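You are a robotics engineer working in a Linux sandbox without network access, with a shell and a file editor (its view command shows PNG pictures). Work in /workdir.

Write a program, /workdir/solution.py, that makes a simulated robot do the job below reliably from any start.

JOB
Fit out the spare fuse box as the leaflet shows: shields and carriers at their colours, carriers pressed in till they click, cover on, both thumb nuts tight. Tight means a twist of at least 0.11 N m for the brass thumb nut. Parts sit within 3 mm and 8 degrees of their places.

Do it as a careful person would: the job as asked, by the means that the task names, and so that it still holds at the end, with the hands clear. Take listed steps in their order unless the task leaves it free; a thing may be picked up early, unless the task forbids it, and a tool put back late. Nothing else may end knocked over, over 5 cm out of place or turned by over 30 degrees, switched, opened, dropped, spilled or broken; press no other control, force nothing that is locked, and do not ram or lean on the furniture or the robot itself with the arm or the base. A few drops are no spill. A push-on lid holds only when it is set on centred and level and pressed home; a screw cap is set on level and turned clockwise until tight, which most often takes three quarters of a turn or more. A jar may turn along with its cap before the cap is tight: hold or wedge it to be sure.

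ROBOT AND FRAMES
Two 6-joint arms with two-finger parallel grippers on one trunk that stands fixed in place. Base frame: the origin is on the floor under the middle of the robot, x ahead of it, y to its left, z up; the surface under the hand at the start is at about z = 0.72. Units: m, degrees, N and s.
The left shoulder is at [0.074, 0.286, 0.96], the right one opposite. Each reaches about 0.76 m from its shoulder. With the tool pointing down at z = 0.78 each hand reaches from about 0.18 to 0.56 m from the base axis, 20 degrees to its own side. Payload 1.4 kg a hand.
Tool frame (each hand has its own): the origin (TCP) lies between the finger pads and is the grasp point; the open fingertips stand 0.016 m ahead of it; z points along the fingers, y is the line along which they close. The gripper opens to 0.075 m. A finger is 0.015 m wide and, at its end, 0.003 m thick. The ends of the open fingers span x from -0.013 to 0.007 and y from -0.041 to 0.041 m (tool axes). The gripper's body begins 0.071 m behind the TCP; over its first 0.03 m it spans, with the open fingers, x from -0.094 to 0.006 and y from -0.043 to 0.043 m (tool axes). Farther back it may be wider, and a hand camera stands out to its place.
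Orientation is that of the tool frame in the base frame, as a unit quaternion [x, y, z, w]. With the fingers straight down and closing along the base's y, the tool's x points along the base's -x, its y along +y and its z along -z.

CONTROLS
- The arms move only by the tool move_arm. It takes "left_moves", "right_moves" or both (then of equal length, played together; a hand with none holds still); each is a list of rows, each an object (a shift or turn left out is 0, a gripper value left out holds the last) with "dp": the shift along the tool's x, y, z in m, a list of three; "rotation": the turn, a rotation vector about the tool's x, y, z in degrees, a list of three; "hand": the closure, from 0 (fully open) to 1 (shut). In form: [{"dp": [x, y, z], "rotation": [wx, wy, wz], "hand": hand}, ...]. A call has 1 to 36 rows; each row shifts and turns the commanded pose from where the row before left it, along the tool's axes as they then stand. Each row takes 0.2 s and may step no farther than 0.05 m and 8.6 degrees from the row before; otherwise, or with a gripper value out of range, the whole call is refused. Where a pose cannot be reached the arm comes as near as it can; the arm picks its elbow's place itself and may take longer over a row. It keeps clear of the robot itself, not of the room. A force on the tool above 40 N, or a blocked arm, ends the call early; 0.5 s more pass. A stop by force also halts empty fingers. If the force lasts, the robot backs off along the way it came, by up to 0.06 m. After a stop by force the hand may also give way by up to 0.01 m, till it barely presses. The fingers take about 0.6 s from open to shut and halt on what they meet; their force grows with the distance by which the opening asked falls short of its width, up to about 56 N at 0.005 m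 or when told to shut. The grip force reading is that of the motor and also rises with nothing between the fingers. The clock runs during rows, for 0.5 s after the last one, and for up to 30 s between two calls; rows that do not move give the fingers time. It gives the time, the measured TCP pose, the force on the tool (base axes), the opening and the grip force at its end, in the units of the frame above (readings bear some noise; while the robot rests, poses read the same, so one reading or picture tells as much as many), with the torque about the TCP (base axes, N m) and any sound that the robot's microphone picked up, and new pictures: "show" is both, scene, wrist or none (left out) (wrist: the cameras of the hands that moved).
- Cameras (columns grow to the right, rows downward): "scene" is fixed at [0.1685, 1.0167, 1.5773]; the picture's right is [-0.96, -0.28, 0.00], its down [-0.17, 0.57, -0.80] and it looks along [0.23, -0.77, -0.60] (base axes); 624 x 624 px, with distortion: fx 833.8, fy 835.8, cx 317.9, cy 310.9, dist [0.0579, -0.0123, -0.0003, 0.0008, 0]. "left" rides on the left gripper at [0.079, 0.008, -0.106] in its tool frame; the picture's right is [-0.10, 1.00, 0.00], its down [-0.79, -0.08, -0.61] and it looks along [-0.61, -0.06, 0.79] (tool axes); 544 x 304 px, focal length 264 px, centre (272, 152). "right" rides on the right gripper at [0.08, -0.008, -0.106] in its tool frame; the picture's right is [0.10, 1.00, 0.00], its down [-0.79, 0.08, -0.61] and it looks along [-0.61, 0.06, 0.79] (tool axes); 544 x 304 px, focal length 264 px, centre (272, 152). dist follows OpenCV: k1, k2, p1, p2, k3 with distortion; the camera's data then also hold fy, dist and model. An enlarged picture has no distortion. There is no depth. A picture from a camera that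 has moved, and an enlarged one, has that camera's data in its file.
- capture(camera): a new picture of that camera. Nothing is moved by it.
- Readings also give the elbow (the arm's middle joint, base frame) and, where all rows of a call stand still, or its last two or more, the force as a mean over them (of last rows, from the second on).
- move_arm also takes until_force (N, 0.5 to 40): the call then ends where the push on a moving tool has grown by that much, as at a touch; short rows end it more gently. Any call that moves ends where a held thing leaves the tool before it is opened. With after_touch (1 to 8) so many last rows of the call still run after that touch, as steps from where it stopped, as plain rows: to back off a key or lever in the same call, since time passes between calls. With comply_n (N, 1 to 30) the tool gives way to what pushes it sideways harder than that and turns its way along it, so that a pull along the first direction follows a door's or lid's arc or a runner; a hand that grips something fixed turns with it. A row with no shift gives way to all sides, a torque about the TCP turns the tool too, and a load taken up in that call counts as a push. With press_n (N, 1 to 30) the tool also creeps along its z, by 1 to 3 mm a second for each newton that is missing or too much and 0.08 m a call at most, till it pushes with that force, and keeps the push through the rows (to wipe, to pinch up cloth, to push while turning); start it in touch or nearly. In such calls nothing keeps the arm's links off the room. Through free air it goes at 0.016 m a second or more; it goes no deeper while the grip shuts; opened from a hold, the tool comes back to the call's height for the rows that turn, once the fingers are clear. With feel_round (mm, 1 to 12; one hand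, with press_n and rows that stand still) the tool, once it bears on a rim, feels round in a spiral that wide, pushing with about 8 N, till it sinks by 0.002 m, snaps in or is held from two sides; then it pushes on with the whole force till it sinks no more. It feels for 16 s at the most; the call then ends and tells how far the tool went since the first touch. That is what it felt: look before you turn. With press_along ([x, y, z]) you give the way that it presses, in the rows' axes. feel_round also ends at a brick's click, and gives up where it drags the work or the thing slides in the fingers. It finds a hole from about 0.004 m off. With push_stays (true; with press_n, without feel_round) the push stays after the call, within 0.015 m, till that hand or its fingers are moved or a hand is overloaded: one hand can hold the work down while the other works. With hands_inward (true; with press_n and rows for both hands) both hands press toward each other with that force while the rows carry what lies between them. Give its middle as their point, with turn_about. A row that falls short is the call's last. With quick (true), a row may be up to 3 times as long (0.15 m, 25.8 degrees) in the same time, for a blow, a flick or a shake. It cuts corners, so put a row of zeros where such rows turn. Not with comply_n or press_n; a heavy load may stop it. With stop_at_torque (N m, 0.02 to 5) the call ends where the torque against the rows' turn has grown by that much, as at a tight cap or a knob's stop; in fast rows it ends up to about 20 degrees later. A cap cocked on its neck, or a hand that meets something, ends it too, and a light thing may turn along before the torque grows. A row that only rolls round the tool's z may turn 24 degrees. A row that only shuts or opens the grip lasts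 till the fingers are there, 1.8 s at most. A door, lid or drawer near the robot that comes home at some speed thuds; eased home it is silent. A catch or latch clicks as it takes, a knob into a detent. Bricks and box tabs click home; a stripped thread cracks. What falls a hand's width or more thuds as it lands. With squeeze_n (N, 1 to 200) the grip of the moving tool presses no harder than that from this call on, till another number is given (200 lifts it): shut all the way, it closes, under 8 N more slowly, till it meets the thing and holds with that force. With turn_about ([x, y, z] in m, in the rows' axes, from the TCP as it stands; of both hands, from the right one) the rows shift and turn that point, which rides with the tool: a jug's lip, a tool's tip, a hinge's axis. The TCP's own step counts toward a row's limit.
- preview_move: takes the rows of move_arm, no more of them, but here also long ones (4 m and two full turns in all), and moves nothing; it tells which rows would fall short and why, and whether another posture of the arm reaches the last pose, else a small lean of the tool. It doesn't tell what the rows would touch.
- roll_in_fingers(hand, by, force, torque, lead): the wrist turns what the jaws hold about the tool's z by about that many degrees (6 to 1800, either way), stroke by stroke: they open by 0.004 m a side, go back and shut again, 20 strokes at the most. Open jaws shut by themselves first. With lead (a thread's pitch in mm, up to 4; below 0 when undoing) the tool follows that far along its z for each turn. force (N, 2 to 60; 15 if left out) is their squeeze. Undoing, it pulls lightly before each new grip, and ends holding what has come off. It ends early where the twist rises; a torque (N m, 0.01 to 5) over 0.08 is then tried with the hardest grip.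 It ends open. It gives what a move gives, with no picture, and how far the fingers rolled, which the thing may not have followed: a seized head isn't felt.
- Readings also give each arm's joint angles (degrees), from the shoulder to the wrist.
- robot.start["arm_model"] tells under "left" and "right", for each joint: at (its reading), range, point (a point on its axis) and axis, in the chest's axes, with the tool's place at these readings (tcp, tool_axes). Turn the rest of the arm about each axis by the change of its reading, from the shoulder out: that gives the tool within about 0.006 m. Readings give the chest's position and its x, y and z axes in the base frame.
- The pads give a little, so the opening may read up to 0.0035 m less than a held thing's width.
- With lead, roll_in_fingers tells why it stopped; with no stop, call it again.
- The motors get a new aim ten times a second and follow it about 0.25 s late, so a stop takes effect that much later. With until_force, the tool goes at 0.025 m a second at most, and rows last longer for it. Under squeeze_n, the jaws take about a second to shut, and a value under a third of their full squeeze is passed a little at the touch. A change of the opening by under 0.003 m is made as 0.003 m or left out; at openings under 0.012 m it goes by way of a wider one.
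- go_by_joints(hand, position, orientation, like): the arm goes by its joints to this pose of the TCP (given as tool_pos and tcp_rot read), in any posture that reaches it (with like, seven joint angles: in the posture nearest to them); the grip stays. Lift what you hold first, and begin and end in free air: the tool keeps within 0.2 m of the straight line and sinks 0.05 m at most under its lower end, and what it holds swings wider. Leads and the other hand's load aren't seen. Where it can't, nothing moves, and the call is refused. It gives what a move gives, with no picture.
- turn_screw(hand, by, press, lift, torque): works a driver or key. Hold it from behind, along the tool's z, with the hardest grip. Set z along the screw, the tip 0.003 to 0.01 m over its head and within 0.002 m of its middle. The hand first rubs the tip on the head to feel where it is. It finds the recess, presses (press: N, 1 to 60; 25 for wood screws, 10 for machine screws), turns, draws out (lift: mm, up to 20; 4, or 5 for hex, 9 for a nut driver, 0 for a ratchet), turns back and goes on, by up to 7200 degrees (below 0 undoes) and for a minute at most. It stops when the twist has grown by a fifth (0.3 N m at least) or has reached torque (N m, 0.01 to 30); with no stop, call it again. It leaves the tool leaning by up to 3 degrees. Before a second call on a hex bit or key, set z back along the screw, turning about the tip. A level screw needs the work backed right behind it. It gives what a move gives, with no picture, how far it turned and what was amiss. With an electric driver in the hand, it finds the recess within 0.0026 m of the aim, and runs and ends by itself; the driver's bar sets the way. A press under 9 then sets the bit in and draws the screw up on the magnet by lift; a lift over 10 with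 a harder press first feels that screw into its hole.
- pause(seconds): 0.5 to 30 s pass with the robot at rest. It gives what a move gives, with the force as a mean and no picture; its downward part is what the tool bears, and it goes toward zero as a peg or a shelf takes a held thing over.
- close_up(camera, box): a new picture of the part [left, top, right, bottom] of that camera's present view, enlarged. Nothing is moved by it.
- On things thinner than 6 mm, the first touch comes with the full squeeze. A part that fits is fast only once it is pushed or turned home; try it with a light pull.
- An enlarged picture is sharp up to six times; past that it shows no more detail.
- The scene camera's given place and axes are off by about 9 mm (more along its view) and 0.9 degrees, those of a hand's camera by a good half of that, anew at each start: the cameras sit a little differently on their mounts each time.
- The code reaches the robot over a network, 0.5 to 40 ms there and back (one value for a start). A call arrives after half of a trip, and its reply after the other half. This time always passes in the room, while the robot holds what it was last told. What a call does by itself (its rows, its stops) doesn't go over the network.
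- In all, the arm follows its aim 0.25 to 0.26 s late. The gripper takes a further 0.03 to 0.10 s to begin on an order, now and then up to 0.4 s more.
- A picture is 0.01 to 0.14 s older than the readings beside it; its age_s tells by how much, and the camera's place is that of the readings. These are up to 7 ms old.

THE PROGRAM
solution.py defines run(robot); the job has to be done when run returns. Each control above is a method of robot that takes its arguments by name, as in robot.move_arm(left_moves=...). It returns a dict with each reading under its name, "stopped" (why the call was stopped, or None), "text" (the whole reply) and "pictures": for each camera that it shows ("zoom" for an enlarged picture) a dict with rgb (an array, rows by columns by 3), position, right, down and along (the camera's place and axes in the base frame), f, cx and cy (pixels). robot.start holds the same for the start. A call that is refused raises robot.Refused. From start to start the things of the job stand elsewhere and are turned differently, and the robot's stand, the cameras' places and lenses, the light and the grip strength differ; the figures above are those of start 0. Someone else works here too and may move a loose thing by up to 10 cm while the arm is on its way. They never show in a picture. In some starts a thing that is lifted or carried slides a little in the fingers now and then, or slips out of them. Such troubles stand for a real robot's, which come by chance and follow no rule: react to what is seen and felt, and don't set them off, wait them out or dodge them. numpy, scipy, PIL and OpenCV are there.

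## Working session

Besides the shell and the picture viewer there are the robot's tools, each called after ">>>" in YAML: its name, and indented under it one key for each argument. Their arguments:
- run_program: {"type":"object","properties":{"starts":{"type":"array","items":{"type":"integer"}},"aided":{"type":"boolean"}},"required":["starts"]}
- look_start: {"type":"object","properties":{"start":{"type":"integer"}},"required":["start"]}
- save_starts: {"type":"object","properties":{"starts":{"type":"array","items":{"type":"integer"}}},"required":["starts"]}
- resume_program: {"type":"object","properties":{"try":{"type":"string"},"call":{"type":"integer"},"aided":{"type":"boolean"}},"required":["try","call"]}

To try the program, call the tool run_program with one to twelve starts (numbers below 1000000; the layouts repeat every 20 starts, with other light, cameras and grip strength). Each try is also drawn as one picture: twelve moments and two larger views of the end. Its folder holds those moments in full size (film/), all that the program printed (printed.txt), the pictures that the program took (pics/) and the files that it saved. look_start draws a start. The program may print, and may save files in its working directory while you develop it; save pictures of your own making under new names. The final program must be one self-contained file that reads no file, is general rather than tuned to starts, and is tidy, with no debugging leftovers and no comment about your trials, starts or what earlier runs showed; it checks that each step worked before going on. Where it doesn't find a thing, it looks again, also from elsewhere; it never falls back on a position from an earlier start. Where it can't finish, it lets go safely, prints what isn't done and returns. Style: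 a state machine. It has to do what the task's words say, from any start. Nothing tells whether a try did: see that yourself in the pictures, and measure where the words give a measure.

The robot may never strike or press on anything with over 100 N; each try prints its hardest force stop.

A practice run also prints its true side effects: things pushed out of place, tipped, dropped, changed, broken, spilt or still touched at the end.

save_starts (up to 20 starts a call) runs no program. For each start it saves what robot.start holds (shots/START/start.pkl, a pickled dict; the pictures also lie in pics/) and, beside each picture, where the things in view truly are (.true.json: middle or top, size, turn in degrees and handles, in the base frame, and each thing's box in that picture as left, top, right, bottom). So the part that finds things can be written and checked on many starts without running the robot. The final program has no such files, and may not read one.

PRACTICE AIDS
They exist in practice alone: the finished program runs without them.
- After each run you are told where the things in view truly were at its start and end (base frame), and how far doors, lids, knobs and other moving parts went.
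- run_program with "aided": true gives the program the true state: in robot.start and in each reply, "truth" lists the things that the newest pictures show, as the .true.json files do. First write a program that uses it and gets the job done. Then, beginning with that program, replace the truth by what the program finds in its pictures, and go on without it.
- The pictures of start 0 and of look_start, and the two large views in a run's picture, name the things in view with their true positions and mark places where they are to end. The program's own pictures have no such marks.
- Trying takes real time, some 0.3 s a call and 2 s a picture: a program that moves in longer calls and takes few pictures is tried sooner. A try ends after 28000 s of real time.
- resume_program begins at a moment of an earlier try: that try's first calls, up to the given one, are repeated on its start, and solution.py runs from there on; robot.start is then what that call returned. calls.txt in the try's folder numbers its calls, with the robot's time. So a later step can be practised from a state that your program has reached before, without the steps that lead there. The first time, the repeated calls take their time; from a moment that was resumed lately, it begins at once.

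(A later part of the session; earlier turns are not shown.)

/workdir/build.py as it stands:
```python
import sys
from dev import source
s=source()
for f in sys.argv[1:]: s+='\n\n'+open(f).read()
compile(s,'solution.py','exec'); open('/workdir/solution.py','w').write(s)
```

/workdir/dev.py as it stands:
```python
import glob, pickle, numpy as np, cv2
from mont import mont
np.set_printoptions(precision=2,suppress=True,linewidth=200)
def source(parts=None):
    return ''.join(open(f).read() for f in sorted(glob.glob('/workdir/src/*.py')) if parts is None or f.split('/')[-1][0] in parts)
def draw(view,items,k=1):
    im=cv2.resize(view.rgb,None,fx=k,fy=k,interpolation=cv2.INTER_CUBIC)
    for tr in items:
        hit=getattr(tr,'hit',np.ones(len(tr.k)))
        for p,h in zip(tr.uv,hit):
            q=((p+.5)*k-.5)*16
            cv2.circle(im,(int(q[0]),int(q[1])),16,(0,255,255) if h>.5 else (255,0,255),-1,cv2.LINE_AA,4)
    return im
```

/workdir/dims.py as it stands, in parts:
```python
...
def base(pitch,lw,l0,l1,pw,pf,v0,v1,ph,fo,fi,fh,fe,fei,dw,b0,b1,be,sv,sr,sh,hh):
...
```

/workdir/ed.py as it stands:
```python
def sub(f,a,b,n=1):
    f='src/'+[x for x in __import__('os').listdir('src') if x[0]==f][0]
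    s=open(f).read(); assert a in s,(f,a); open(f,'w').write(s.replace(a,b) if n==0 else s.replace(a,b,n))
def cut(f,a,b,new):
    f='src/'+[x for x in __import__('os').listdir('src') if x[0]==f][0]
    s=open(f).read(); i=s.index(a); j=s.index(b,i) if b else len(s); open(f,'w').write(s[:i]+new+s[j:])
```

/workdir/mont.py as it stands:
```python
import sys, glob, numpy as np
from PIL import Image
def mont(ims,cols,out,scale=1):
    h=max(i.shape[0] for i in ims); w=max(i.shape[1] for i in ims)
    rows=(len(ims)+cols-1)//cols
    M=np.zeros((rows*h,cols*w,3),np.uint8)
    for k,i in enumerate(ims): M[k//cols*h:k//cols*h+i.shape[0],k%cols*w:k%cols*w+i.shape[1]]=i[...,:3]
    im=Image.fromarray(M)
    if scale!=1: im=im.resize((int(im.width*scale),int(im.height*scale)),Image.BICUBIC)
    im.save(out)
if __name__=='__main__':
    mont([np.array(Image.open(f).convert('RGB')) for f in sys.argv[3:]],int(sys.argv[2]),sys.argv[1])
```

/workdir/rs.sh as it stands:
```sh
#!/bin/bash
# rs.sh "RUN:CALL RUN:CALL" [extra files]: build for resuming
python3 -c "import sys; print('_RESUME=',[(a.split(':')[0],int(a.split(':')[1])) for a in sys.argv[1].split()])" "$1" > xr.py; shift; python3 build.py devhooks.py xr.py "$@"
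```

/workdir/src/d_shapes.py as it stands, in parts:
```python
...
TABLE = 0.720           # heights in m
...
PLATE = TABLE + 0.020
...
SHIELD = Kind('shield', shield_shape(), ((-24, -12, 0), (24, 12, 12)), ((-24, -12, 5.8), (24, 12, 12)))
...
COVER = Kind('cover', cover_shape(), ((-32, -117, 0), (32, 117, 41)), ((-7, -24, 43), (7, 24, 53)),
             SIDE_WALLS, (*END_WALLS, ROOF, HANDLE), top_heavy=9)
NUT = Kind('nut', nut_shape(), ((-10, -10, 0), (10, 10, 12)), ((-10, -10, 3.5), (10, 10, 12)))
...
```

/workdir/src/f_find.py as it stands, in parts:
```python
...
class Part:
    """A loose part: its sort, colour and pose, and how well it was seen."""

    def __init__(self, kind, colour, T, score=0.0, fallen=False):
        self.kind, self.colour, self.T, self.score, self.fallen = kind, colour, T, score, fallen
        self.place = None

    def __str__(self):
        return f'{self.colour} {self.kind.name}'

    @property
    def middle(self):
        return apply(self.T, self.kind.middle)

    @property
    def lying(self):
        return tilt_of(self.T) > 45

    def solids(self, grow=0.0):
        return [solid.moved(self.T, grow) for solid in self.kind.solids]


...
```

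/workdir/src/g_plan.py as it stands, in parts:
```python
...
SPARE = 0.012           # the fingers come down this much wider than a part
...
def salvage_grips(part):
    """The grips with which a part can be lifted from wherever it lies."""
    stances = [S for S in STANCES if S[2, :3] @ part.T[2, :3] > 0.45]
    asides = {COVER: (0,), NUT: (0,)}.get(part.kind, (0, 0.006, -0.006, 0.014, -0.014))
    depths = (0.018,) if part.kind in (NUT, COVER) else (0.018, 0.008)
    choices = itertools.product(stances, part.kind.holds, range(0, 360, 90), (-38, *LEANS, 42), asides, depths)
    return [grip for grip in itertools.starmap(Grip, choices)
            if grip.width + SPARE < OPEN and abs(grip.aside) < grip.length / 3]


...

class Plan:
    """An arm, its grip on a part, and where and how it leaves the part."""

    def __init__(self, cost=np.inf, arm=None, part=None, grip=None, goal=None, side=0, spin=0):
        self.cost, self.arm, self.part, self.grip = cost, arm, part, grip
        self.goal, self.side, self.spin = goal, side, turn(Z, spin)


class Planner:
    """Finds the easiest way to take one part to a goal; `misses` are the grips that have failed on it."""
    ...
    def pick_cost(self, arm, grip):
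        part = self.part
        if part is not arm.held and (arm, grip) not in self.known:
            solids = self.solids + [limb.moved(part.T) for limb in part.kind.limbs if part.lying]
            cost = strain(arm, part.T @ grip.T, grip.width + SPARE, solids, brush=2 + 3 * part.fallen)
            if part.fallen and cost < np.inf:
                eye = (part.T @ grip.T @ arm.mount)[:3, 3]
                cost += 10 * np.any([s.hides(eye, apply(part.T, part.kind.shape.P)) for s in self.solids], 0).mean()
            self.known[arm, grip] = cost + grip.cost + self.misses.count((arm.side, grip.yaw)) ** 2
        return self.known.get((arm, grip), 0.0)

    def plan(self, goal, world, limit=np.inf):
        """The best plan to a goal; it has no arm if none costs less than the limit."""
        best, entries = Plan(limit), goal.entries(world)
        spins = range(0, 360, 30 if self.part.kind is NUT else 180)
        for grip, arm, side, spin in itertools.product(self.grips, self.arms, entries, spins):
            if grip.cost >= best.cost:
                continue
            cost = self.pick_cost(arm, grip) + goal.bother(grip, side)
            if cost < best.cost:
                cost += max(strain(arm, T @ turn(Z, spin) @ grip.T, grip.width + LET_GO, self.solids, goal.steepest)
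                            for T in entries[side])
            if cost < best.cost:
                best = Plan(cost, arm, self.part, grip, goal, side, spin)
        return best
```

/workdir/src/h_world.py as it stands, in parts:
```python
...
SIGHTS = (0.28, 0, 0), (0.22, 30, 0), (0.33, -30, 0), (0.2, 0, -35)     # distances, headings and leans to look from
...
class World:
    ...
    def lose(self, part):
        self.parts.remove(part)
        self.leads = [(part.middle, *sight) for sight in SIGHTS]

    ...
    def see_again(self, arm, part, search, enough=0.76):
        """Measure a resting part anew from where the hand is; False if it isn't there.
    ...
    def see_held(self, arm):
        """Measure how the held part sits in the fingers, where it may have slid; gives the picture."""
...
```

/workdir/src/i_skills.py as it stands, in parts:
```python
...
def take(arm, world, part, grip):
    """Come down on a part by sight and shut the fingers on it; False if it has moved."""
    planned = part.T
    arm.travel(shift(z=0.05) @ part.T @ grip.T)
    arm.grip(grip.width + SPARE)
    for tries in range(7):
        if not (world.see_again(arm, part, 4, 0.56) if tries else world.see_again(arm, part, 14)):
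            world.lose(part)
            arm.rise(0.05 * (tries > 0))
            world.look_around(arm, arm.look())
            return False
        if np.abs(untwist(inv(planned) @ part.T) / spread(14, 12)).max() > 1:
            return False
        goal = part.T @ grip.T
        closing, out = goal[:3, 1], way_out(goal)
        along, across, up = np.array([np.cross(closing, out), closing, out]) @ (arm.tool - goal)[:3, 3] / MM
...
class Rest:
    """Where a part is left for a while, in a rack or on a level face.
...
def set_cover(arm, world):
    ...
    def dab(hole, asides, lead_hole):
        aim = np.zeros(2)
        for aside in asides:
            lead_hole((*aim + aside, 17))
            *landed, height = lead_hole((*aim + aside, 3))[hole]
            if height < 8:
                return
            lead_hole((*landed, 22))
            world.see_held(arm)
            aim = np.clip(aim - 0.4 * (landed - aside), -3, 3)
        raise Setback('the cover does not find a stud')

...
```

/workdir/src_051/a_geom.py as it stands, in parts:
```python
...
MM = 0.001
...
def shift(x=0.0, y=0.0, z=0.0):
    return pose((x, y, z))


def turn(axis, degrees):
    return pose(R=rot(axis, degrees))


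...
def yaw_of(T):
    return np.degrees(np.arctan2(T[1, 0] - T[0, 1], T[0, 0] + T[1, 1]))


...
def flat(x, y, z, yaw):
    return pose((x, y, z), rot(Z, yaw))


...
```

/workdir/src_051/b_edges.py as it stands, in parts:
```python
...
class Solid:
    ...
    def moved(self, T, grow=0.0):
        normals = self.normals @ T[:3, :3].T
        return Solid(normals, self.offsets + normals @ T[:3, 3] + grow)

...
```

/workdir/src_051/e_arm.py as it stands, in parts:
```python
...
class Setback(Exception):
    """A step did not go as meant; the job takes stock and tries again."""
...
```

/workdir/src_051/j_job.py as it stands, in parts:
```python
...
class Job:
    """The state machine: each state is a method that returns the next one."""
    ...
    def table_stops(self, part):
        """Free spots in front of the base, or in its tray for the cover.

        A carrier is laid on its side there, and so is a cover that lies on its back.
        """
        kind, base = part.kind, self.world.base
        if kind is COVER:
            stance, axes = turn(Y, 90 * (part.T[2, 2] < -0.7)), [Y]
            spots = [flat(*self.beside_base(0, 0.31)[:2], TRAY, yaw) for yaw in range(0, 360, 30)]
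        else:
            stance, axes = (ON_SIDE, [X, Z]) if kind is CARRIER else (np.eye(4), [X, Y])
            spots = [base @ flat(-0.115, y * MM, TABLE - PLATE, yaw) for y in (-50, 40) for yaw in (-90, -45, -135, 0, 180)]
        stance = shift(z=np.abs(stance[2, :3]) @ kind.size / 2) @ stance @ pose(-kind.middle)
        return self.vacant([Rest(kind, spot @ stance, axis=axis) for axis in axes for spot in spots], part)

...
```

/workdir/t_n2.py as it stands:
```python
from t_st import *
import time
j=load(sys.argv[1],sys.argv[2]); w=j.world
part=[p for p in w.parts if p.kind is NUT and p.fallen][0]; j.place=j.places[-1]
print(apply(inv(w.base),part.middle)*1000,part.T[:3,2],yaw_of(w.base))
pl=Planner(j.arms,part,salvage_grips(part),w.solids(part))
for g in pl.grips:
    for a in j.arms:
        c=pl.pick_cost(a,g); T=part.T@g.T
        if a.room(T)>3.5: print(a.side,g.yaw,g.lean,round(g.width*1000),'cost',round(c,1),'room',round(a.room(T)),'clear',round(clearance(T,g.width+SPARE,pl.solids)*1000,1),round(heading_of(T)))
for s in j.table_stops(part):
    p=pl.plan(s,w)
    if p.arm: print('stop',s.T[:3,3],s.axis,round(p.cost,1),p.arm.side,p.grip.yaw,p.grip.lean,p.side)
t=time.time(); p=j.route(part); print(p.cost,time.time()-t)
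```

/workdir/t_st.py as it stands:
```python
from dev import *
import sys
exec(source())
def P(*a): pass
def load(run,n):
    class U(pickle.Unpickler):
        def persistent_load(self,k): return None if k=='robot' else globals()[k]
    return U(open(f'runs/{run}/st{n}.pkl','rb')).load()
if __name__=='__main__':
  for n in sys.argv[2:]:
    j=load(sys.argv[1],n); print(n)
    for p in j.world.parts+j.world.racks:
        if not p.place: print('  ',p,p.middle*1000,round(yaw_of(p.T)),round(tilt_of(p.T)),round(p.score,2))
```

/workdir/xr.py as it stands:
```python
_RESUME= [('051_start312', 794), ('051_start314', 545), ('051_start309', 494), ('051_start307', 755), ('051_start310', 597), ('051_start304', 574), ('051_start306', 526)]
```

```bash
cd /workdir && cat > e1.py <<'E'
from ed import *
sub('g',"""goal=None, side=0, spin=0):""","""goal=None, side=0, spin=None):""")
sub('g',"goal, side, turn(Z, spin)\n","goal, side, spin\n")
sub('g',"""        spins = range(0, 360, 30 if self.part.kind is NUT else 180)
        for grip, arm, side, spin in itertools.product(self.grips, self.arms, entries, spins):""",
"""        for grip, arm, side, spin in itertools.product(self.grips, self.arms, entries, spins(self.part)):""")
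sub('g',"T @ turn(Z, spin) @ grip.T","T @ spin @ grip.T")
sub('g',"class Plan:\n",'''def spins(part):
    """The turns after which a part is as good as before; a lying shield or nut may go either face up."""
    turns = [turn(Z, angle) for angle in range(0, 360, 30 if part.kind is NUT else 180)]
    if part.lying and part.kind in (SHIELD, NUT):
        turns += [T @ shift(z=part.kind.size[2]) @ turn(X, 180) for T in turns]
    return turns


class Plan:
''')
sub('j',"(np.eye(4), [X, Y])","(np.eye(4), [X] if kind is NUT else [X, Y])")
E
python3 e1.py; OMP_NUM_THREADS=1 python3 t_n2.py 052_start312 798 | grep -v room; OMP_NUM_THREADS=1 python3 t_n2.py 053_start310 604 | grep -v room
```

```text
[  -3.67 -185.38   -9.03] [1.   0.01 0.01] 0.32344794251105335
inf 8.495851278305054
[  82.44 -190.56   -6.16] [ 0.06 -1.    0.05] 6.877882253201827
stop [ 0.38 -0.07  0.72] [1. 0. 0.] 7.9 right 0 28 -40
stop [ 0.38 -0.07  0.72] [1. 0. 0.] 7.1 right 0 28 -40
stop [ 0.38 -0.07  0.72] [1. 0. 0.] 8.2 right 0 28 -40
stop [ 0.38 -0.07  0.72] [1. 0. 0.] 16.0 right 0 20 -40
stop [ 0.38 -0.07  0.72] [1. 0. 0.] 16.0 right 0 20 40
stop [0.37 0.02 0.72] [1. 0. 0.] 11.6 right 0 28 -40
stop [0.37 0.02 0.72] [1. 0. 0.] 10.8 right 0 28 -40
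stop [0.37 0.02 0.72] [1. 0. 0.] 20.2 right 0 20 -40
stop [0.37 0.02 0.72] [1. 0. 0.] 19.6 right 0 20 -40
stop [0.37 0.02 0.72] [1. 0. 0.] 19.6 right 0 20 40
8.719791442086551 4.8425304889678955
```

```bash
cd /workdir && cat > t_n3.py <<'E'
from t_st import *
j=load('052_start312',798); w=j.world
part=[p for p in w.parts if p.kind is NUT and p.fallen][0]; j.place=j.places[-1]
pl=Planner(j.arms,part,salvage_grips(part),w.solids(part))
print(w.base[:3,3],[r.T[:3,3] for r in w.racks])
for x in (0.3,0.36,0.45,0.52,0.58):
    row=[]
    for y in (-0.3,-0.2,-0.1,-0.02,0.02,0.09,0.18):
        p=min((pl.plan(Rest(NUT,flat(x,y,TABLE,yaw)),w) for yaw in (-90,-45,-135,0)),key=lambda p:p.cost)
        row.append(f'{p.cost:5.1f}'+(f'({yaw_of(p.goal.T):4.0f},{p.side:3d})' if p.arm else ' '*10))
    print(x,*row)
E
OMP_NUM_THREADS=1 python3 t_n3.py
```

```text
[0.48 0.15 0.74] [array([ 0.38, -0.18,  0.74]), array([ 0.47, -0.18,  0.74])]
0.3  20.4(   0,-40)  20.4(   0,-40)  20.4(   0,-40)  20.4(   0,-40)  20.4(   0,-40)  20.4(   0,-40)  20.4(   0,-40)
0.36  20.4(   0,-40)   inf             inf            20.4(   0,-40)  20.4(   0,-40)  20.6( -45,-40)  20.6( -45,-40)
0.45  20.6( -45,-40)   inf             inf             inf             inf             inf             inf          
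0.52  20.6( -45,-40)  20.6( -45,-40)  20.6( -45,-40)   inf             inf             inf             inf          
0.58  20.6( -45,-40)  20.6( -45,-40)  20.6( -45,-40)   inf             inf             inf             inf          
```

```bash
cd /workdir && cat > e1.py <<'E'
from ed import *
sub('g',"depths = (0.018,) if part.kind in (NUT, COVER) else (0.018, 0.008)","depths = {COVER: (0.018,), NUT: (0.014,)}.get(part.kind, (0.018, 0.008))")
sub('j',"""            spots = [base @ flat(-0.115, y * MM, TABLE - PLATE, yaw) for y in (-50, 40) for yaw in (-90, -45, -135, 0, 180)]
""","""            drop = 0.003 * (kind is NUT)
            spots = [base @ flat(-0.115, y * MM, TABLE - PLATE + drop, yaw)
                     for y in (-50, 40) for yaw in (-90, -45, -135, 0, 180)]
""")
E
python3 e1.py; OMP_NUM_THREADS=1 python3 t_n2.py 052_start312 798 | grep -v room; OMP_NUM_THREADS=1 python3 t_n2.py 053_start310 604 | grep -v room
cat > x_res.py <<'E'

def _prep(job):
    w = job.world
    if w.leads: w.leads = [(w.leads[0][0], *s) for s in SIGHTS]
    first = next(p for p in job.places if not p.done)
    _ch, _ro = Job.choose, Job.route
    def choose(self):
        return self.finish if first.done or self.searches > 6 else _ch(self)
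    spare = [p for p in w.parts if p.kind is NUT]
    Job.route = lambda self, part: Plan() if part in spare else _ro(self, part)
    Job.choose = choose
    Job.tighten = Job.finish
    job.prepare = job.choose
E
./rs.sh "051_start312:794 051_start314:545 051_start309:494 051_start307:755 051_start310:597 051_start304:574 051_start306:526" x_res.py
```

```text
[  -3.67 -185.38   -9.03] [1.   0.01 0.01] 0.32344794251105335
stop [0.36 0.1  0.72] [1. 0. 0.] 8.3 right 0 28 -40
stop [0.36 0.1  0.72] [1. 0. 0.] 7.8 right 0 28 -40
stop [0.36 0.1  0.72] [1. 0. 0.] 16.4 right 0 28 -40
stop [0.36 0.1  0.72] [1. 0. 0.] 15.9 right 0 28 -40
stop [0.36 0.1  0.72] [1. 0. 0.] 15.9 right 0 28 40
stop [0.36 0.19 0.72] [1. 0. 0.] 9.8 right 0 28 -40
stop [0.36 0.19 0.72] [1. 0. 0.] 7.8 right 0 28 -40
stop [0.36 0.19 0.72] [1. 0. 0.] 14.4 right 180 -20 -40
stop [0.36 0.19 0.72] [1. 0. 0.] 14.4 right 180 -20 40
10.54180091939991 7.111522912979126
[  82.44 -190.56   -6.16] [ 0.06 -1.    0.05] 6.877882253201827
stop [ 0.38 -0.07  0.73] [1. 0. 0.] 5.8 right 0 28 -40
stop [ 0.38 -0.07  0.73] [1. 0. 0.] 5.4 right 0 28 -40
stop [ 0.38 -0.07  0.73] [1. 0. 0.] 5.6 right 0 28 -40
stop [ 0.38 -0.07  0.73] [1. 0. 0.] 6.2 right 0 20 -40
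stop [ 0.38 -0.07  0.73] [1. 0. 0.] 6.2 right 0 20 40
stop [0.37 0.02 0.72] [1. 0. 0.] 5.8 right 0 28 -40
stop [0.37 0.02 0.72] [1. 0. 0.] 5.4 right 0 28 -40
stop [0.37 0.02 0.72] [1. 0. 0.] 7.1 right 0 20 -40
stop [0.37 0.02 0.72] [1. 0. 0.] 6.6 right 0 20 -40
stop [0.37 0.02 0.72] [1. 0. 0.] 6.6 right 0 20 40
6.938133180563311 6.993528604507446
```

>>> resume_program:
  try: "051_start312"
  call: 794

```text
start 312: the program ran to its end; ended at 1781 s after 176 calls; force stops 0; side effects: none; picture: runs/054_start312/film.png
truly, at the start (base frame, m): six-way fuse base middle [0.479, 0.119, 0.755], turned -88.0 degrees; green fuse shield middle [0.465, 0.425, 0.73], turned -89.0 degrees; red fuse shield middle [0.378, 0.493, 0.73], turned -89.0 degrees; yellow fuse shield middle [0.467, 0.355, 0.73], turned -89.0 degrees; blue fuse shield middle [0.381, 0.353, 0.73], turned -89.0 degrees; white fuse shield middle [0.464, 0.495, 0.73], turned -89.0 degrees; white fuse shield middle [0.379, 0.423, 0.73], turned -89.0 degrees; fuse cover middle [0.559, 0.426, 0.75], turned -89.0 degrees; green fuse carrier middle [0.4, -0.25, 0.745], turned -88.0 degrees; red fuse carrier middle [0.482, -0.107, 0.745], turned -88.0 degrees; yellow fuse carrier middle [0.396, -0.11, 0.745], turned -88.0 degrees; blue fuse carrier middle [0.513, -0.186, 0.745], turned -83.0 degrees; white fuse carrier middle [0.398, -0.18, 0.745], turned -88.0 degrees; white fuse carrier middle [0.486, -0.247, 0.745], turned -88.0 degrees; brass thumb nut middle [0.569, -0.134, 0.73], turned -88.0 degrees; brass thumb nut middle [0.571, -0.214, 0.73], turned -88.0 degrees
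truly, at the end (base frame, m): six-way fuse base middle [0.479, 0.12, 0.755], turned -88.0 degrees; fuse cover middle [0.478, 0.144, 0.766], turned -88.0 degrees; brass thumb nut middle [0.474, 0.251, 0.787], turned -70.0 degrees; brass thumb nut middle [0.485, -0.041, 0.729], turned -90.0 degrees; fuse shield tray middle [0.471, 0.425, 0.728], turned -89.0 degrees; fuse carrier tray middle [0.491, -0.177, 0.731], turned -88.0 degrees
not done: the brass nut
```

>>> resume_program:
  try: "051_start310"
  call: 597

```text
start 310: the program ran to its end; ended at 1575 s after 276 calls; force stops 0; side effects: none; picture: runs/055_start310/film.png
truly, at the start (base frame, m): six-way fuse base middle [0.49, -0.031, 0.755], turned -87.0 degrees; green fuse shield middle [0.451, 0.281, 0.73], turned -176.0 degrees; red fuse shield middle [0.387, 0.352, 0.73], turned -88.0 degrees; yellow fuse shield middle [0.478, 0.215, 0.73], turned -88.0 degrees; blue fuse shield middle [0.392, 0.212, 0.73], turned -88.0 degrees; white fuse shield middle [0.473, 0.355, 0.73], turned -88.0 degrees; white fuse shield middle [0.389, 0.282, 0.73], turned -88.0 degrees; fuse cover middle [0.569, 0.289, 0.75], turned -88.0 degrees; green fuse carrier middle [0.396, -0.405, 0.745], turned -90.0 degrees; red fuse carrier middle [0.482, -0.265, 0.745], turned -90.0 degrees; yellow fuse carrier middle [0.396, -0.265, 0.745], turned -90.0 degrees; blue fuse carrier middle [0.533, -0.313, 0.734], turned -171.0 degrees; white fuse carrier middle [0.396, -0.335, 0.745], turned -90.0 degrees; white fuse carrier middle [0.482, -0.405, 0.745], turned -90.0 degrees; brass thumb nut middle [0.573, -0.266, 0.73], turned 0.0 degrees; brass thumb nut middle [0.568, -0.375, 0.73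], turned -90.0 degrees
truly, at the end (base frame, m): six-way fuse base middle [0.49, -0.031, 0.755], turned -87.0 degrees; fuse cover middle [0.489, -0.007, 0.766], turned -87.0 degrees; brass thumb nut middle [0.573, -0.266, 0.73], turned 0.0 degrees; brass thumb nut middle [0.588, -0.188, 0.729], turned -179.0 degrees; fuse carrier tray middle [0.488, -0.335, 0.731], turned -90.0 degrees; fuse shield tray middle [0.481, 0.285, 0.728], turned -88.0 degrees
not done: the brass nut
not done: the brass nut
```

```bash
cd /workdir && for r in 054_start312 055_start310; do grep -v '^#\|^@\|wide' runs/$r/log.txt | head -40 | cut -c1-150; echo ======; done; cat show.py
```

```text
resume ('051_start312', 794)
   hunt brass nut 0.37 0.77 85 [476.97 -35.72 729.04] [-0.06  1.    0.02]
   see brass nut 0.79 [ 0.04  0.39  0.04  1.75 -0.12 -0.19]
== brass nut -> table right 11.0 180 28 -40
   see brass nut 0.68 [-1.62 -8.85 -1.59  0.15 -2.57  0.26]
   off [-1.76 -0.36 55.84]
   see brass nut 0.59 [-0.03  3.04  1.85  0.98 -0.19 -0.27]
   off [ 1.55 -2.99 17.29]
   see brass nut 0.58 [ 0.45  0.43  0.43 -1.59  0.54  0.14]
   hunt brass nut 0.37 0.80 85 [479.86 -37.05 727.77] [-0.08  1.    0.02]
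   see brass nut 0.80 [ 0.25  0.31  0.15  0.37 -1.47 -0.45]
== brass nut -> table right 12.6 180 28 -40
   see brass nut 0.63 [1.8  7.85 0.4  2.72 0.73 0.11]
   hunt brass nut 0.38 0.80 85 [478.84 -37.09 728.41] [-0.08  1.    0.01]
   see brass nut 0.80 [ 0.29 -0.99 -0.56  0.42 -1.62 -0.56]
== brass nut -> table right 17.6 180 28 -40
   see brass nut 0.76 [ -7.42 -11.06   1.39  -0.08   1.12   0.25]
   hunt brass nut 0.37 0.79 85 [479.42 -37.15 726.91] [-0.08  1.    0.02]
   see brass nut 0.80 [ 0.23  0.28  0.12  0.81 -1.36 -0.15]
== brass nut -> table right 23.8 180 28 -40
   see brass nut 0.61 [ 2.07  9.69 -0.    2.6   1.12 -0.02]
   hunt brass nut 0.36 0.80 85 [479.19 -36.96 727.64] [ 0.08  1.   -0.02]
   see brass nut 0.81 [-0.05 -0.17  0.12 -0.49 -0.66  0.66]
== brass nut -> table right 13.2 0 28 -40
   see brass nut 0.53 [-3.12  9.27  0.36 -2.77  0.75  0.06]
   hunt brass nut 0.36 0.79 85 [479.28 -37.2  727.01] [-0.08  1.    0.01]
   see brass nut 0.79 [ 0.26  1.18  0.57 -0.03 -1.45 -0.91]
== brass nut -> table right 23.8 0 -20 -40
   see brass nut 0.72 [ 4.1   4.43  0.49 -0.58 -2.63  0.11]
   hunt brass nut 0.37 0.79 85 [478.6  -37.37 726.88] [-0.08  1.    0.  ]
   see brass nut 0.80 [ 0.28 -0.31 -0.16  0.19 -1.32 -0.72]
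== brass nut -> table right 33.3 0 -20 -40
   see brass nut 0.70 [ 4.13  4.7   0.3   0.43 -2.52  0.15]
   hunt brass nut 0.36 0.79 85 [478.33 -37.19 727.2 ] [ 0.07  1.   -0.01]
   see brass nut 0.80 [-0.01 -0.58  0.34 -0.14 -1.15  0.87]
== brass nut -> table right 26.6 0 28 -40
   see brass nut 0.63 [-1.46  9.6   0.87  1.75 -0.3  -0.05]
   hunt brass nut 0.39 0.78 85 [478.72 -37.04 728.49] [-0.06  1.    0.01]
   see brass nut 0.81 [ 0.23 -0.8  -0.41  0.14 -1.21 -0.77]
== brass nut -> table right 28.0 180 28 -40
======
resume ('051_start310', 597)
   hunt brass nut 0.19 0.74 55 [ 596.32 -182.92  730.61] [0. 1. 0.]
   hunt brass nut 0.30 0.73 76 [ 596.12 -183.65  733.35] [-0.    1.    0.02]
   see brass nut 0.72 [-2.03  2.47 -0.47 -0.49 -1.9  -0.04]
== brass nut -> table right 7.0 0 28 -40
   see brass nut 0.67 [-1.71 -1.87  1.73  1.27  1.88 -0.01]
   hunt brass nut 0.30 0.80 34 [ 594.08 -184.84  736.4 ] [-0.    1.   -0.03]
   see brass nut 0.68 [-0.23  0.45 -0.22  0.4  -0.13 -0.01]
   hunt brass nut 0.39 0.76 85 [ 595.57 -186.13  734.14] [-0.02  1.    0.02]
   see brass nut 0.72 [-0.05  0.05 -0.06  0.08  0.46 -0.4 ]
== brass nut -> table right 6.8 180 20 -40
   see brass nut 0.69 [ 1.79 -0.72  4.4  -1.54  2.09  0.05]
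   hunt brass nut 0.30 0.68 48 [ 594.55 -182.39  737.2 ] [ 0.    1.   -0.02]
   see brass nut 0.77 [ 0.54  0.67 -0.22 -0.04  0.21 -0.09]
== brass nut -> table right 8.0 180 28 -40
   see brass nut 0.70 [ 1.46 -4.42 -0.16 -2.3  -1.56 -0.19]
   hunt brass nut 0.23 0.80 76 [ 592.97 -184.68  737.75] [-0.    1.    0.02]
   see brass nut 0.80 [-1.22 -1.61 -0.04  0.12 -0.43  0.03]
== brass nut -> table right 11.0 180 20 -40
   see brass nut 0.65 [-0.03 -2.26 -0.93 -0.31  1.03  0.08]
   hunt brass nut 0.28 0.80 34 [ 595.86 -182.25  735.32] [0.   1.   0.08]
   see brass nut 0.69 [ 0.99  1.48  0.42 -1.44  0.22 -0.01]
   hunt brass nut 0.40 0.75 85 [ 595.96 -186.27  734.05] [ 0.02  1.   -0.01]
   see brass nut 0.72 [ 0.13 -0.01 -0.1   0.94 -0.86  0.76]
== brass nut -> table right 7.8 0 20 -40
   see brass nut 0.71 [-1.31 -1.65 -4.34 -1.08  0.94  0.05]
   hunt brass nut 0.21 0.77 34 [ 593.74 -182.69  738.01] [-0.    1.    0.04]
   see brass nut 0.69 [-0.58 -0.06  0.45  1.89  2.27 -0.  ]
   hunt brass nut 0.38 0.73 85 [ 595.96 -186.25  733.6 ] [ 0.02  1.   -0.02]
   see brass nut 0.74 [-0.12  0.38  0.02  0.18 -0.89  0.61]
== brass nut -> table right 10.8 0 20 -40
   see brass nut 0.71 [-1.48 -1.38 -4.32 -1.05  0.31  0.02]
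   hunt brass nut 0.28 0.67 48 [ 592.98 -181.49  738.23] [ 0.    1.   -0.01]
   see brass nut 0.77 [-0.73 -0.99  0.15 -0.14  1.17 -0.02]
== brass nut -> table right 16.0 180 28 -40
   see brass nut 0.71 [-0.02 -4.23 -0.65 -1.2   2.35 -0.1 ]
   hunt brass nut 0.20 0.76 36 [ 593.89 -185.08  736.61] [0.   1.   0.03]
   see brass nut 0.68 [-0.8  -1.02  0.79 -3.31  3.31  0.04]
   hunt brass nut 0.38 0.73 85 [ 595.32 -186.36  734.88] [ 0.03  1.   -0.02]
   see brass nut 0.71 [ 0.14 -0.27 -0.08 -0.1   0.38  0.28]
======
from dev import *
import sys
L=pickle.load(open(glob.glob(f'runs/{sys.argv[1]}*/log.pkl')[0],'rb')); idx=[int(a) for a in sys.argv[3:]]
print(len(L))
ims=[cv2.resize(L[i]['pic']['rgb'],(544,304),interpolation=cv2.INTER_AREA) for i in idx]
mont(ims,int(sys.argv[2]),'v/a.png')
```

```bash
cd /workdir && cat > show.py <<'E'
from dev import *
import sys
ims=[]
for a in sys.argv[2:]:
    r,idx=a.split(':'); L=pickle.load(open(glob.glob(f'runs/{r}*/log.pkl')[0],'rb')); print(len(L))
    ims+=[cv2.resize(cv2.imdecode(L[int(i)]['pic']['png'],1),(544,304),interpolation=cv2.INTER_AREA) for i in idx.split(',')]
mont(ims,int(sys.argv[1]),'v/a.png')
E
python3 show.py 3 054:3,4,5,10,25,30 055:5,13,18
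```

```text
97
164
```

View /workdir/v/a.png

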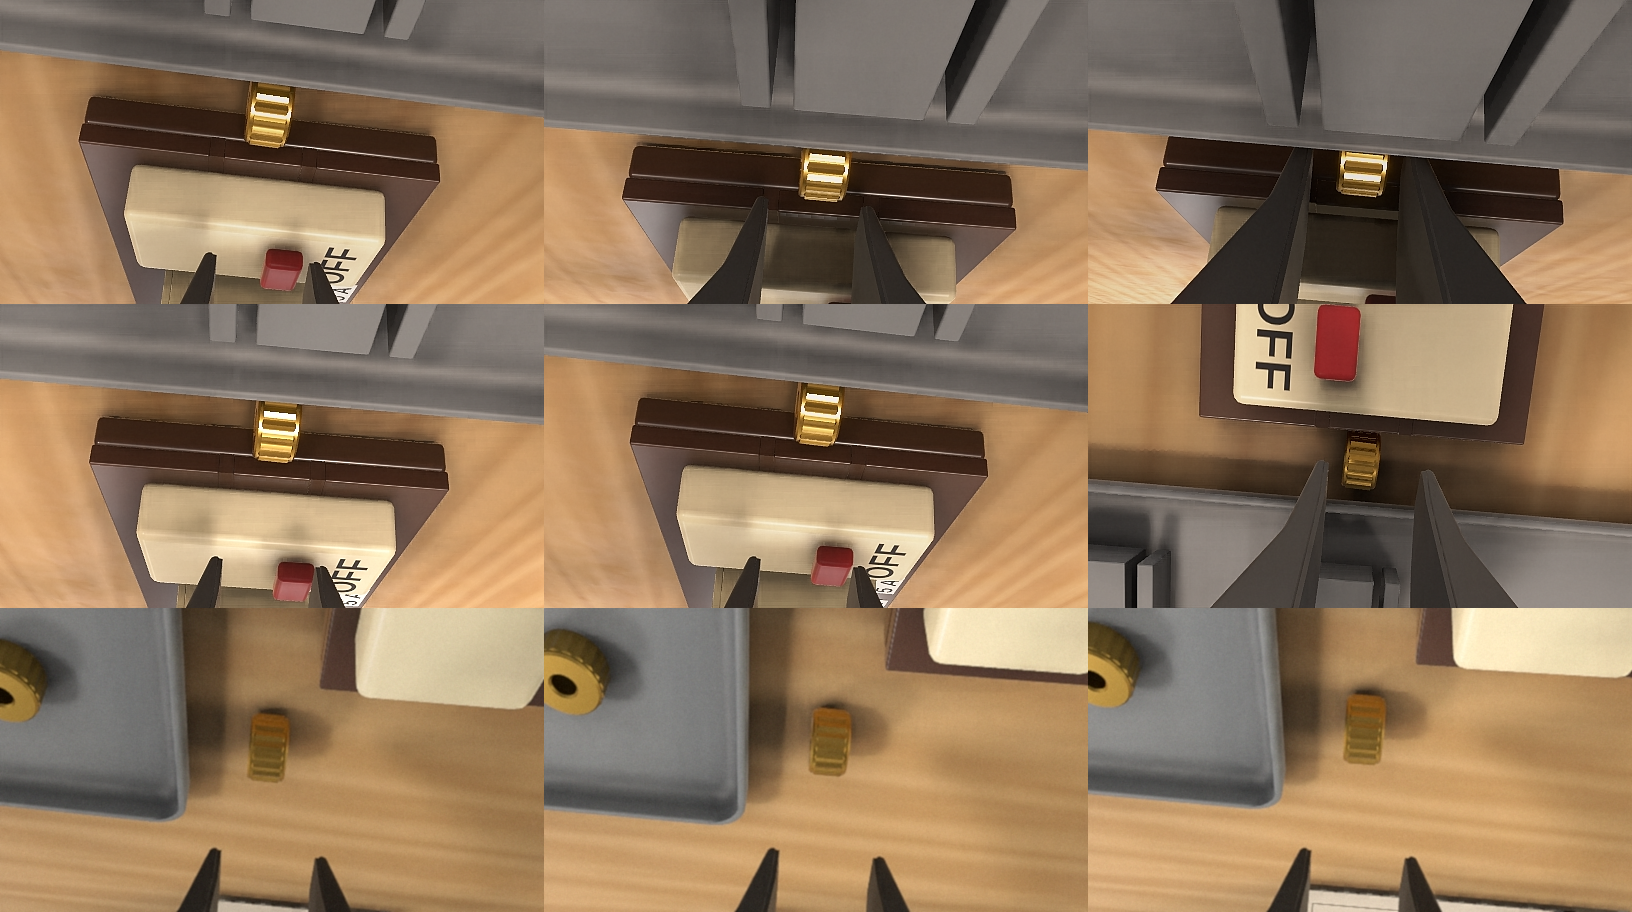

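```bash
cd /workdir && cat > e1.py <<'E'
from ed import *
sub('i',"""    \"\"\"Come down on a part by sight and shut the fingers on it; False if it has moved.\"\"\"
""","""    \"\"\"Come down on a part by sight and shut the fingers on it; False if it has moved.

    A nut that is taken by its faces shows only its rim, so it is taken where it was last seen.
    \"\"\"
""")
sub('i',"""        if not (world.see_again(arm, part, 4, 0.56) if tries else world.see_again(arm, part, 14)):
""","""        search, enough = (4, 0.56) if tries else (14, 0.76)
        if not (grip.edge_on(part) or world.see_again(arm, part, search, enough)):
""")
sub('i',"""        arm.grip(grip.width + SPARE)
        raise Setback(f'the fingers missed""","""        if grip.edge_on(part):
            world.lose(part)
        arm.grip(grip.width + SPARE)
        raise Setback(f'the fingers missed""")
sub('g',"""    @property
    def cost(self):""","""    def edge_on(self, part):
        return part.kind is NUT and abs(self.T[2, 1]) > 0.7

    @property
    def cost(self):""")
sub('j',"""        world.see_held(arm)
        return self.fit""","""        if not plan.grip.edge_on(part):
            world.see_held(arm)
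        return self.fit""")
sub('g',"if part.fallen and cost < np.inf:","if part.fallen and cost < np.inf and not grip.edge_on(part):")
E
python3 e1.py; ./rs.sh "051_start312:794 051_start314:545 051_start309:494 051_start307:755 051_start310:597 051_start304:574 051_start306:526" x_res.py
```

```text
(no output)
```

>>> resume_program:
  try: "051_start312"
  call: 794

```text
start 312: the program ran to its end; ended at 1329 s after 47 calls; force stops 0; side effects: none; picture: runs/056_start312/film.png
truly, at the start (base frame, m): six-way fuse base middle [0.479, 0.119, 0.755], turned -88.0 degrees; green fuse shield middle [0.465, 0.425, 0.73], turned -89.0 degrees; red fuse shield middle [0.378, 0.493, 0.73], turned -89.0 degrees; yellow fuse shield middle [0.467, 0.355, 0.73], turned -89.0 degrees; blue fuse shield middle [0.381, 0.353, 0.73], turned -89.0 degrees; white fuse shield middle [0.464, 0.495, 0.73], turned -89.0 degrees; white fuse shield middle [0.379, 0.423, 0.73], turned -89.0 degrees; fuse cover middle [0.559, 0.426, 0.75], turned -89.0 degrees; green fuse carrier middle [0.4, -0.25, 0.745], turned -88.0 degrees; red fuse carrier middle [0.482, -0.107, 0.745], turned -88.0 degrees; yellow fuse carrier middle [0.396, -0.11, 0.745], turned -88.0 degrees; blue fuse carrier middle [0.513, -0.186, 0.745], turned -83.0 degrees; white fuse carrier middle [0.398, -0.18, 0.745], turned -88.0 degrees; white fuse carrier middle [0.486, -0.247, 0.745], turned -88.0 degrees; brass thumb nut middle [0.569, -0.134, 0.73], turned -88.0 degrees; brass thumb nut middle [0.571, -0.214, 0.73], turned -88.0 degrees
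truly, at the end (base frame, m): six-way fuse base middle [0.479, 0.12, 0.755], turned -88.0 degrees; fuse cover middle [0.478, 0.144, 0.766], turned -88.0 degrees; brass thumb nut middle [0.474, 0.25, 0.787], turned -70.0 degrees; brass thumb nut middle [0.482, 0.039, 0.793], turned 74.0 degrees; fuse shield tray middle [0.471, 0.425, 0.728], turned -89.0 degrees; fuse carrier tray middle [0.491, -0.177, 0.731], turned -88.0 degrees
not done: the brass nut
```

>>> resume_program:
  try: "051_start310"
  call: 597

```text
start 310: the program ran to its end; ended at 1080 s after 77 calls; force stops 0; side effects: none; picture: runs/057_start310/film.png
truly, at the start (base frame, m): six-way fuse base middle [0.49, -0.031, 0.755], turned -87.0 degrees; green fuse shield middle [0.451, 0.281, 0.73], turned -176.0 degrees; red fuse shield middle [0.387, 0.352, 0.73], turned -88.0 degrees; yellow fuse shield middle [0.478, 0.215, 0.73], turned -88.0 degrees; blue fuse shield middle [0.392, 0.212, 0.73], turned -88.0 degrees; white fuse shield middle [0.473, 0.355, 0.73], turned -88.0 degrees; white fuse shield middle [0.389, 0.282, 0.73], turned -88.0 degrees; fuse cover middle [0.569, 0.289, 0.75], turned -88.0 degrees; green fuse carrier middle [0.396, -0.405, 0.745], turned -90.0 degrees; red fuse carrier middle [0.482, -0.265, 0.745], turned -90.0 degrees; yellow fuse carrier middle [0.396, -0.265, 0.745], turned -90.0 degrees; blue fuse carrier middle [0.533, -0.313, 0.734], turned -171.0 degrees; white fuse carrier middle [0.396, -0.335, 0.745], turned -90.0 degrees; white fuse carrier middle [0.482, -0.405, 0.745], turned -90.0 degrees; brass thumb nut middle [0.573, -0.266, 0.73], turned 0.0 degrees; brass thumb nut middle [0.568, -0.375, 0.73], turned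 -90.0 degrees
truly, at the end (base frame, m): six-way fuse base middle [0.491, -0.031, 0.755], turned -87.0 degrees; fuse cover middle [0.489, -0.007, 0.766], turned -87.0 degrees; brass thumb nut middle [0.573, -0.266, 0.73], turned 0.0 degrees; brass thumb nut middle [0.484, 0.1, 0.793], turned -149.0 degrees; fuse carrier tray middle [0.488, -0.335, 0.731], turned -90.0 degrees; fuse shield tray middle [0.481, 0.285, 0.728], turned -88.0 degrees
pick: the fingers missed the brass nut
not done: the brass nut
not done: the brass nut
```

```bash
cd /workdir && for r in 056_start312 057_start310; do grep -v '^#\|^@\|wide\|base' runs/$r/log.txt | head -28 | cut -c1-120; echo ======; done
```

```text
resume ('051_start312', 794)
   hunt brass nut 0.37 0.76 85 [476.65 -35.55 730.19] [-0.07  1.    0.  ]
   see brass nut 0.78 [ 0.19 -0.18 -0.17  0.63 -0.6  -0.81]
== brass nut -> table right 10.6 180 28 -40
   off [ 0.69 -1.5  46.65]
   off [ 0.88  0.48 20.79]
   off [-0.13 -0.1  -0.62]
   gap 0.0113 0.012000000000000004 43.8
== brass nut -> brass nut left 3.2 0 20 0
   see brass nut 0.78 [-1.48 -2.33 -2.73  0.63 -1.17 -0.21]
   off [-0.09  3.66 51.19]
   see brass nut 0.75 [ 0.31  0.01 -0.16 -0.06 -1.05 -0.27]
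   off [-0.27  1.43 15.59]
   see brass nut 0.78 [-0.64  0.11  0.27 -0.04  1.92  0.08]
   off [-0.93 -0.43 -0.22]
   gap 0.0177 0.02 42.7
   held 0.80 [ 2.32 -0.14 -1.41  0.01 -3.19  0.  ] 0
   held 0.81 [ 0.38 -0.03 -0.32 -0.04 -0.11 -0.  ] 0
   held 0.80 [-0.09 -0.01  0.12 -0.13 -0.08 -0.  ] 0
  nut [0. 0.] [0. 0.] [-0.38 -0.16  8.65] [-0.01 -0.17  8.29] False 8.0
  pull 10.411652264138427
   held 0.82 [ 0.19 -0.    0.11 -0.03 -2.47 -0.  ] 0
  nut [0.54 0.07] [1.3 0. ] [1.56 0.77 5.4 ] [0.03 0.82 6.86] True 8.322808552366432
======
resume ('051_start310', 597)
   hunt brass nut 0.19 0.71 57 [ 594.07 -182.1   733.19] [-0.01  1.   -0.  ]
   hunt brass nut 0.29 0.73 76 [ 592.59 -183.46  736.86] [-0.    1.    0.03]
   see brass nut 0.75 [-0.03  0.09  0.04 -0.96 -0.99 -0.12]
== brass nut -> table right 7.0 0 28 -40
   off [-5.97 -1.29 43.57]
   off [ 0.34  3.13 23.07]
   off [-1.49  2.23  0.44]
   gap 0.0 0.012 34.2
!! the fingers missed the brass nut
   hunt brass nut 0.29 0.71 41 [ 616.04 -176.79  733.66] [-0.  1. -0.]
   see brass nut 0.66 [-0.31 -0.3  -1.03 -2.25  0.86  0.02]
   hunt brass nut 0.47 0.75 85 [ 616.36 -178.82  733.09] [ 0.03  1.   -0.02]
   see brass nut 0.78 [ 0.59 -0.81 -0.25  0.19 -0.17  0.3 ]
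== brass nut -> table right 9.3 0 20 -40
   off [ 0.22  3.35 49.4 ]
   off [ 0.69 -0.1  21.68]
   off [-5.3  -0.56 -4.7 ]
   off [-1.    0.97 -3.14]
   gap 0.0115 0.012 50.3
== brass nut -> brass nut left 11.8 300 10 0
   see brass nut 0.77 [ 3.5  -4.34  1.6   0.32 -0.41  0.3 ]
   off [-4.03  0.13 50.54]
   see brass nut 0.71 [ 0.09 -0.23  0.62  0.2  -0.45  0.42]
   off [ 0.9   2.76 16.33]
   see brass nut 0.70 [-0.68  0.16  0.57 -0.24  0.49 -0.02]
   off [-0.44  1.27 -3.18]
   see brass nut 0.74 [ 0.58 -0.02  0.67  0.08 -0.45  0.51]
======
```

>>> resume_program:
  try: "051_start314"
  call: 545

```text
start 314: the program ran to its end; ended at 951 s after 32 calls; force stops 0; side effects: none; picture: runs/058_start314/film.png
truly, at the start (base frame, m): six-way fuse base middle [0.422, 0.177, 0.755], turned -96.0 degrees; green fuse shield middle [0.407, 0.495, 0.73], turned -9.0 degrees; red fuse shield middle [0.338, 0.554, 0.73], turned -87.0 degrees; yellow fuse shield middle [0.432, 0.42, 0.73], turned -87.0 degrees; blue fuse shield middle [0.346, 0.415, 0.73], turned -87.0 degrees; white fuse shield middle [0.423, 0.559, 0.73], turned -87.0 degrees; white fuse shield middle [0.342, 0.485, 0.73], turned -87.0 degrees; fuse cover middle [0.521, 0.495, 0.75], turned -87.0 degrees; green fuse carrier middle [0.333, -0.189, 0.745], turned -95.0 degrees; red fuse carrier middle [0.431, -0.058, 0.745], turned -95.0 degrees; yellow fuse carrier middle [0.346, -0.05, 0.745], turned -95.0 degrees; blue fuse carrier middle [0.474, -0.148, 0.734], turned -37.0 degrees; white fuse carrier middle [0.339, -0.12, 0.745], turned -95.0 degrees; white fuse carrier middle [0.419, -0.197, 0.745], turned -95.0 degrees; brass thumb nut middle [0.514, -0.095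, 0.73], turned -95.0 degrees; brass thumb nut middle [0.518, -0.171, 0.73], turned -105.0 degrees
truly, at the end (base frame, m): six-way fuse base middle [0.422, 0.177, 0.755], turned -96.0 degrees; fuse cover middle [0.425, 0.201, 0.766], turned -97.0 degrees; brass thumb nut middle [0.519, -0.171, 0.73], turned -105.0 degrees; fuse shield tray middle [0.434, 0.49, 0.728], turned -87.0 degrees; fuse carrier tray middle [0.432, -0.128, 0.731], turned -95.0 degrees
not done: the brass nut
not done: the brass nut
```

>>> resume_program:
  try: "051_start304"
  call: 574

```text
start 304: the program ran to its end; ended at 980 s after 57 calls; force stops 0; side effects: none; picture: runs/059_start304/film.png
truly, at the start (base frame, m): six-way fuse base middle [0.448, -0.03, 0.755], turned -90.0 degrees; green fuse shield middle [0.39, 0.276, 0.73], turned -24.0 degrees; red fuse shield middle [0.321, 0.343, 0.73], turned -91.0 degrees; yellow fuse shield middle [0.405, 0.202, 0.73], turned -91.0 degrees; blue fuse shield middle [0.319, 0.203, 0.73], turned -91.0 degrees; white fuse shield middle [0.407, 0.342, 0.73], turned -91.0 degrees; white fuse shield middle [0.32, 0.273, 0.73], turned -91.0 degrees; fuse cover middle [0.5, 0.271, 0.75], turned -91.0 degrees; green fuse carrier middle [0.341, -0.394, 0.745], turned -92.0 degrees; red fuse carrier middle [0.431, -0.257, 0.745], turned -92.0 degrees; yellow fuse carrier middle [0.345, -0.254, 0.745], turned -92.0 degrees; blue fuse carrier middle [0.48, -0.339, 0.734], turned 47.0 degrees; white fuse carrier middle [0.343, -0.324, 0.745], turned -92.0 degrees; white fuse carrier middle [0.427, -0.397, 0.745], turned -92.0 degrees; brass thumb nut middle [0.527, -0.3, 0.73], turned 75.0 degrees;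 brass thumb nut middle [0.514, -0.369, 0.73], turned -92.0 degrees
truly, at the end (base frame, m): six-way fuse base middle [0.448, -0.03, 0.755], turned -90.0 degrees; fuse cover middle [0.448, -0.004, 0.766], turned -90.0 degrees; brass thumb nut middle [0.449, 0.101, 0.793], turned 27.0 degrees; brass thumb nut middle [0.514, -0.369, 0.73], turned -92.0 degrees; fuse carrier tray middle [0.435, -0.327, 0.731], turned -92.0 degrees; fuse shield tray middle [0.412, 0.272, 0.728], turned -91.0 degrees
not done: the brass nut
not done: the brass nut
```

>>> resume_program:
  try: "051_start306"
  call: 526

```text
start 306: the program ran to its end; ended at 896 s after 59 calls; force stops 0; side effects: none; picture: runs/060_start306/film.png
truly, at the start (base frame, m): six-way fuse base middle [0.467, 0.015, 0.755], turned -84.0 degrees; green fuse shield middle [0.478, 0.332, 0.73], turned -93.0 degrees; red fuse shield middle [0.396, 0.406, 0.73], turned -93.0 degrees; yellow fuse shield middle [0.474, 0.262, 0.73], turned -93.0 degrees; blue fuse shield middle [0.388, 0.267, 0.73], turned -93.0 degrees; white fuse shield middle [0.482, 0.402, 0.73], turned -93.0 degrees; white fuse shield middle [0.392, 0.337, 0.73], turned -93.0 degrees; fuse cover middle [0.572, 0.327, 0.75], turned -93.0 degrees; green fuse carrier middle [0.404, -0.362, 0.745], turned -87.0 degrees; red fuse carrier middle [0.483, -0.217, 0.745], turned -87.0 degrees; yellow fuse carrier middle [0.397, -0.222, 0.745], turned -87.0 degrees; blue fuse carrier middle [0.532, -0.303, 0.734], turned 4.0 degrees; white fuse carrier middle [0.4, -0.292, 0.745], turned -87.0 degrees; white fuse carrier middle [0.49, -0.357, 0.745], turned -87.0 degrees; brass thumb nut middle [0.561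, -0.208, 0.73], turned -37.0 degrees; brass thumb nut middle [0.574, -0.323, 0.73], turned -87.0 degrees
truly, at the end (base frame, m): six-way fuse base middle [0.469, 0.015, 0.755], turned -84.0 degrees; green fuse shield middle [0.458, 0.119, 0.746], turned -84.0 degrees; red fuse shield middle [0.461, 0.088, 0.746], turned -84.0 degrees; yellow fuse shield middle [0.465, 0.055, 0.746], turned 96.0 degrees; blue fuse shield middle [0.468, 0.024, 0.746], turned -84.0 degrees; white fuse shield middle [0.474, -0.04, 0.746], turned -84.0 degrees; white fuse shield middle [0.471, -0.008, 0.746], turned -84.0 degrees; fuse cover middle [0.466, 0.039, 0.766], turned -84.0 degrees; red fuse carrier middle [0.461, 0.088, 0.754], turned -84.0 degrees; yellow fuse carrier middle [0.464, 0.055, 0.754], turned -84.0 degrees; blue fuse carrier middle [0.468, 0.023, 0.754], turned -85.0 degrees; white fuse carrier middle [0.475, -0.041, 0.754], turned 96.0 degrees; white fuse carrier middle [0.471, -0.008, 0.754], turned -84.0 degrees; brass thumb nut middle [0.477, -0.066, 0.793], turned -146.0 degrees; brass thumb nut middle [0.697, 0.065, 0.729], turned 171.0 degrees; fuse carrier tray middle [0.493, -0.287, 0.731], turned -87.0 degrees
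choose: no arm can bring a part for the brass nut
choose: no arm can bring a part for the brass nut
choose: no arm can bring a part for the brass nut
not done: the brass nut
not done: the brass nut
```

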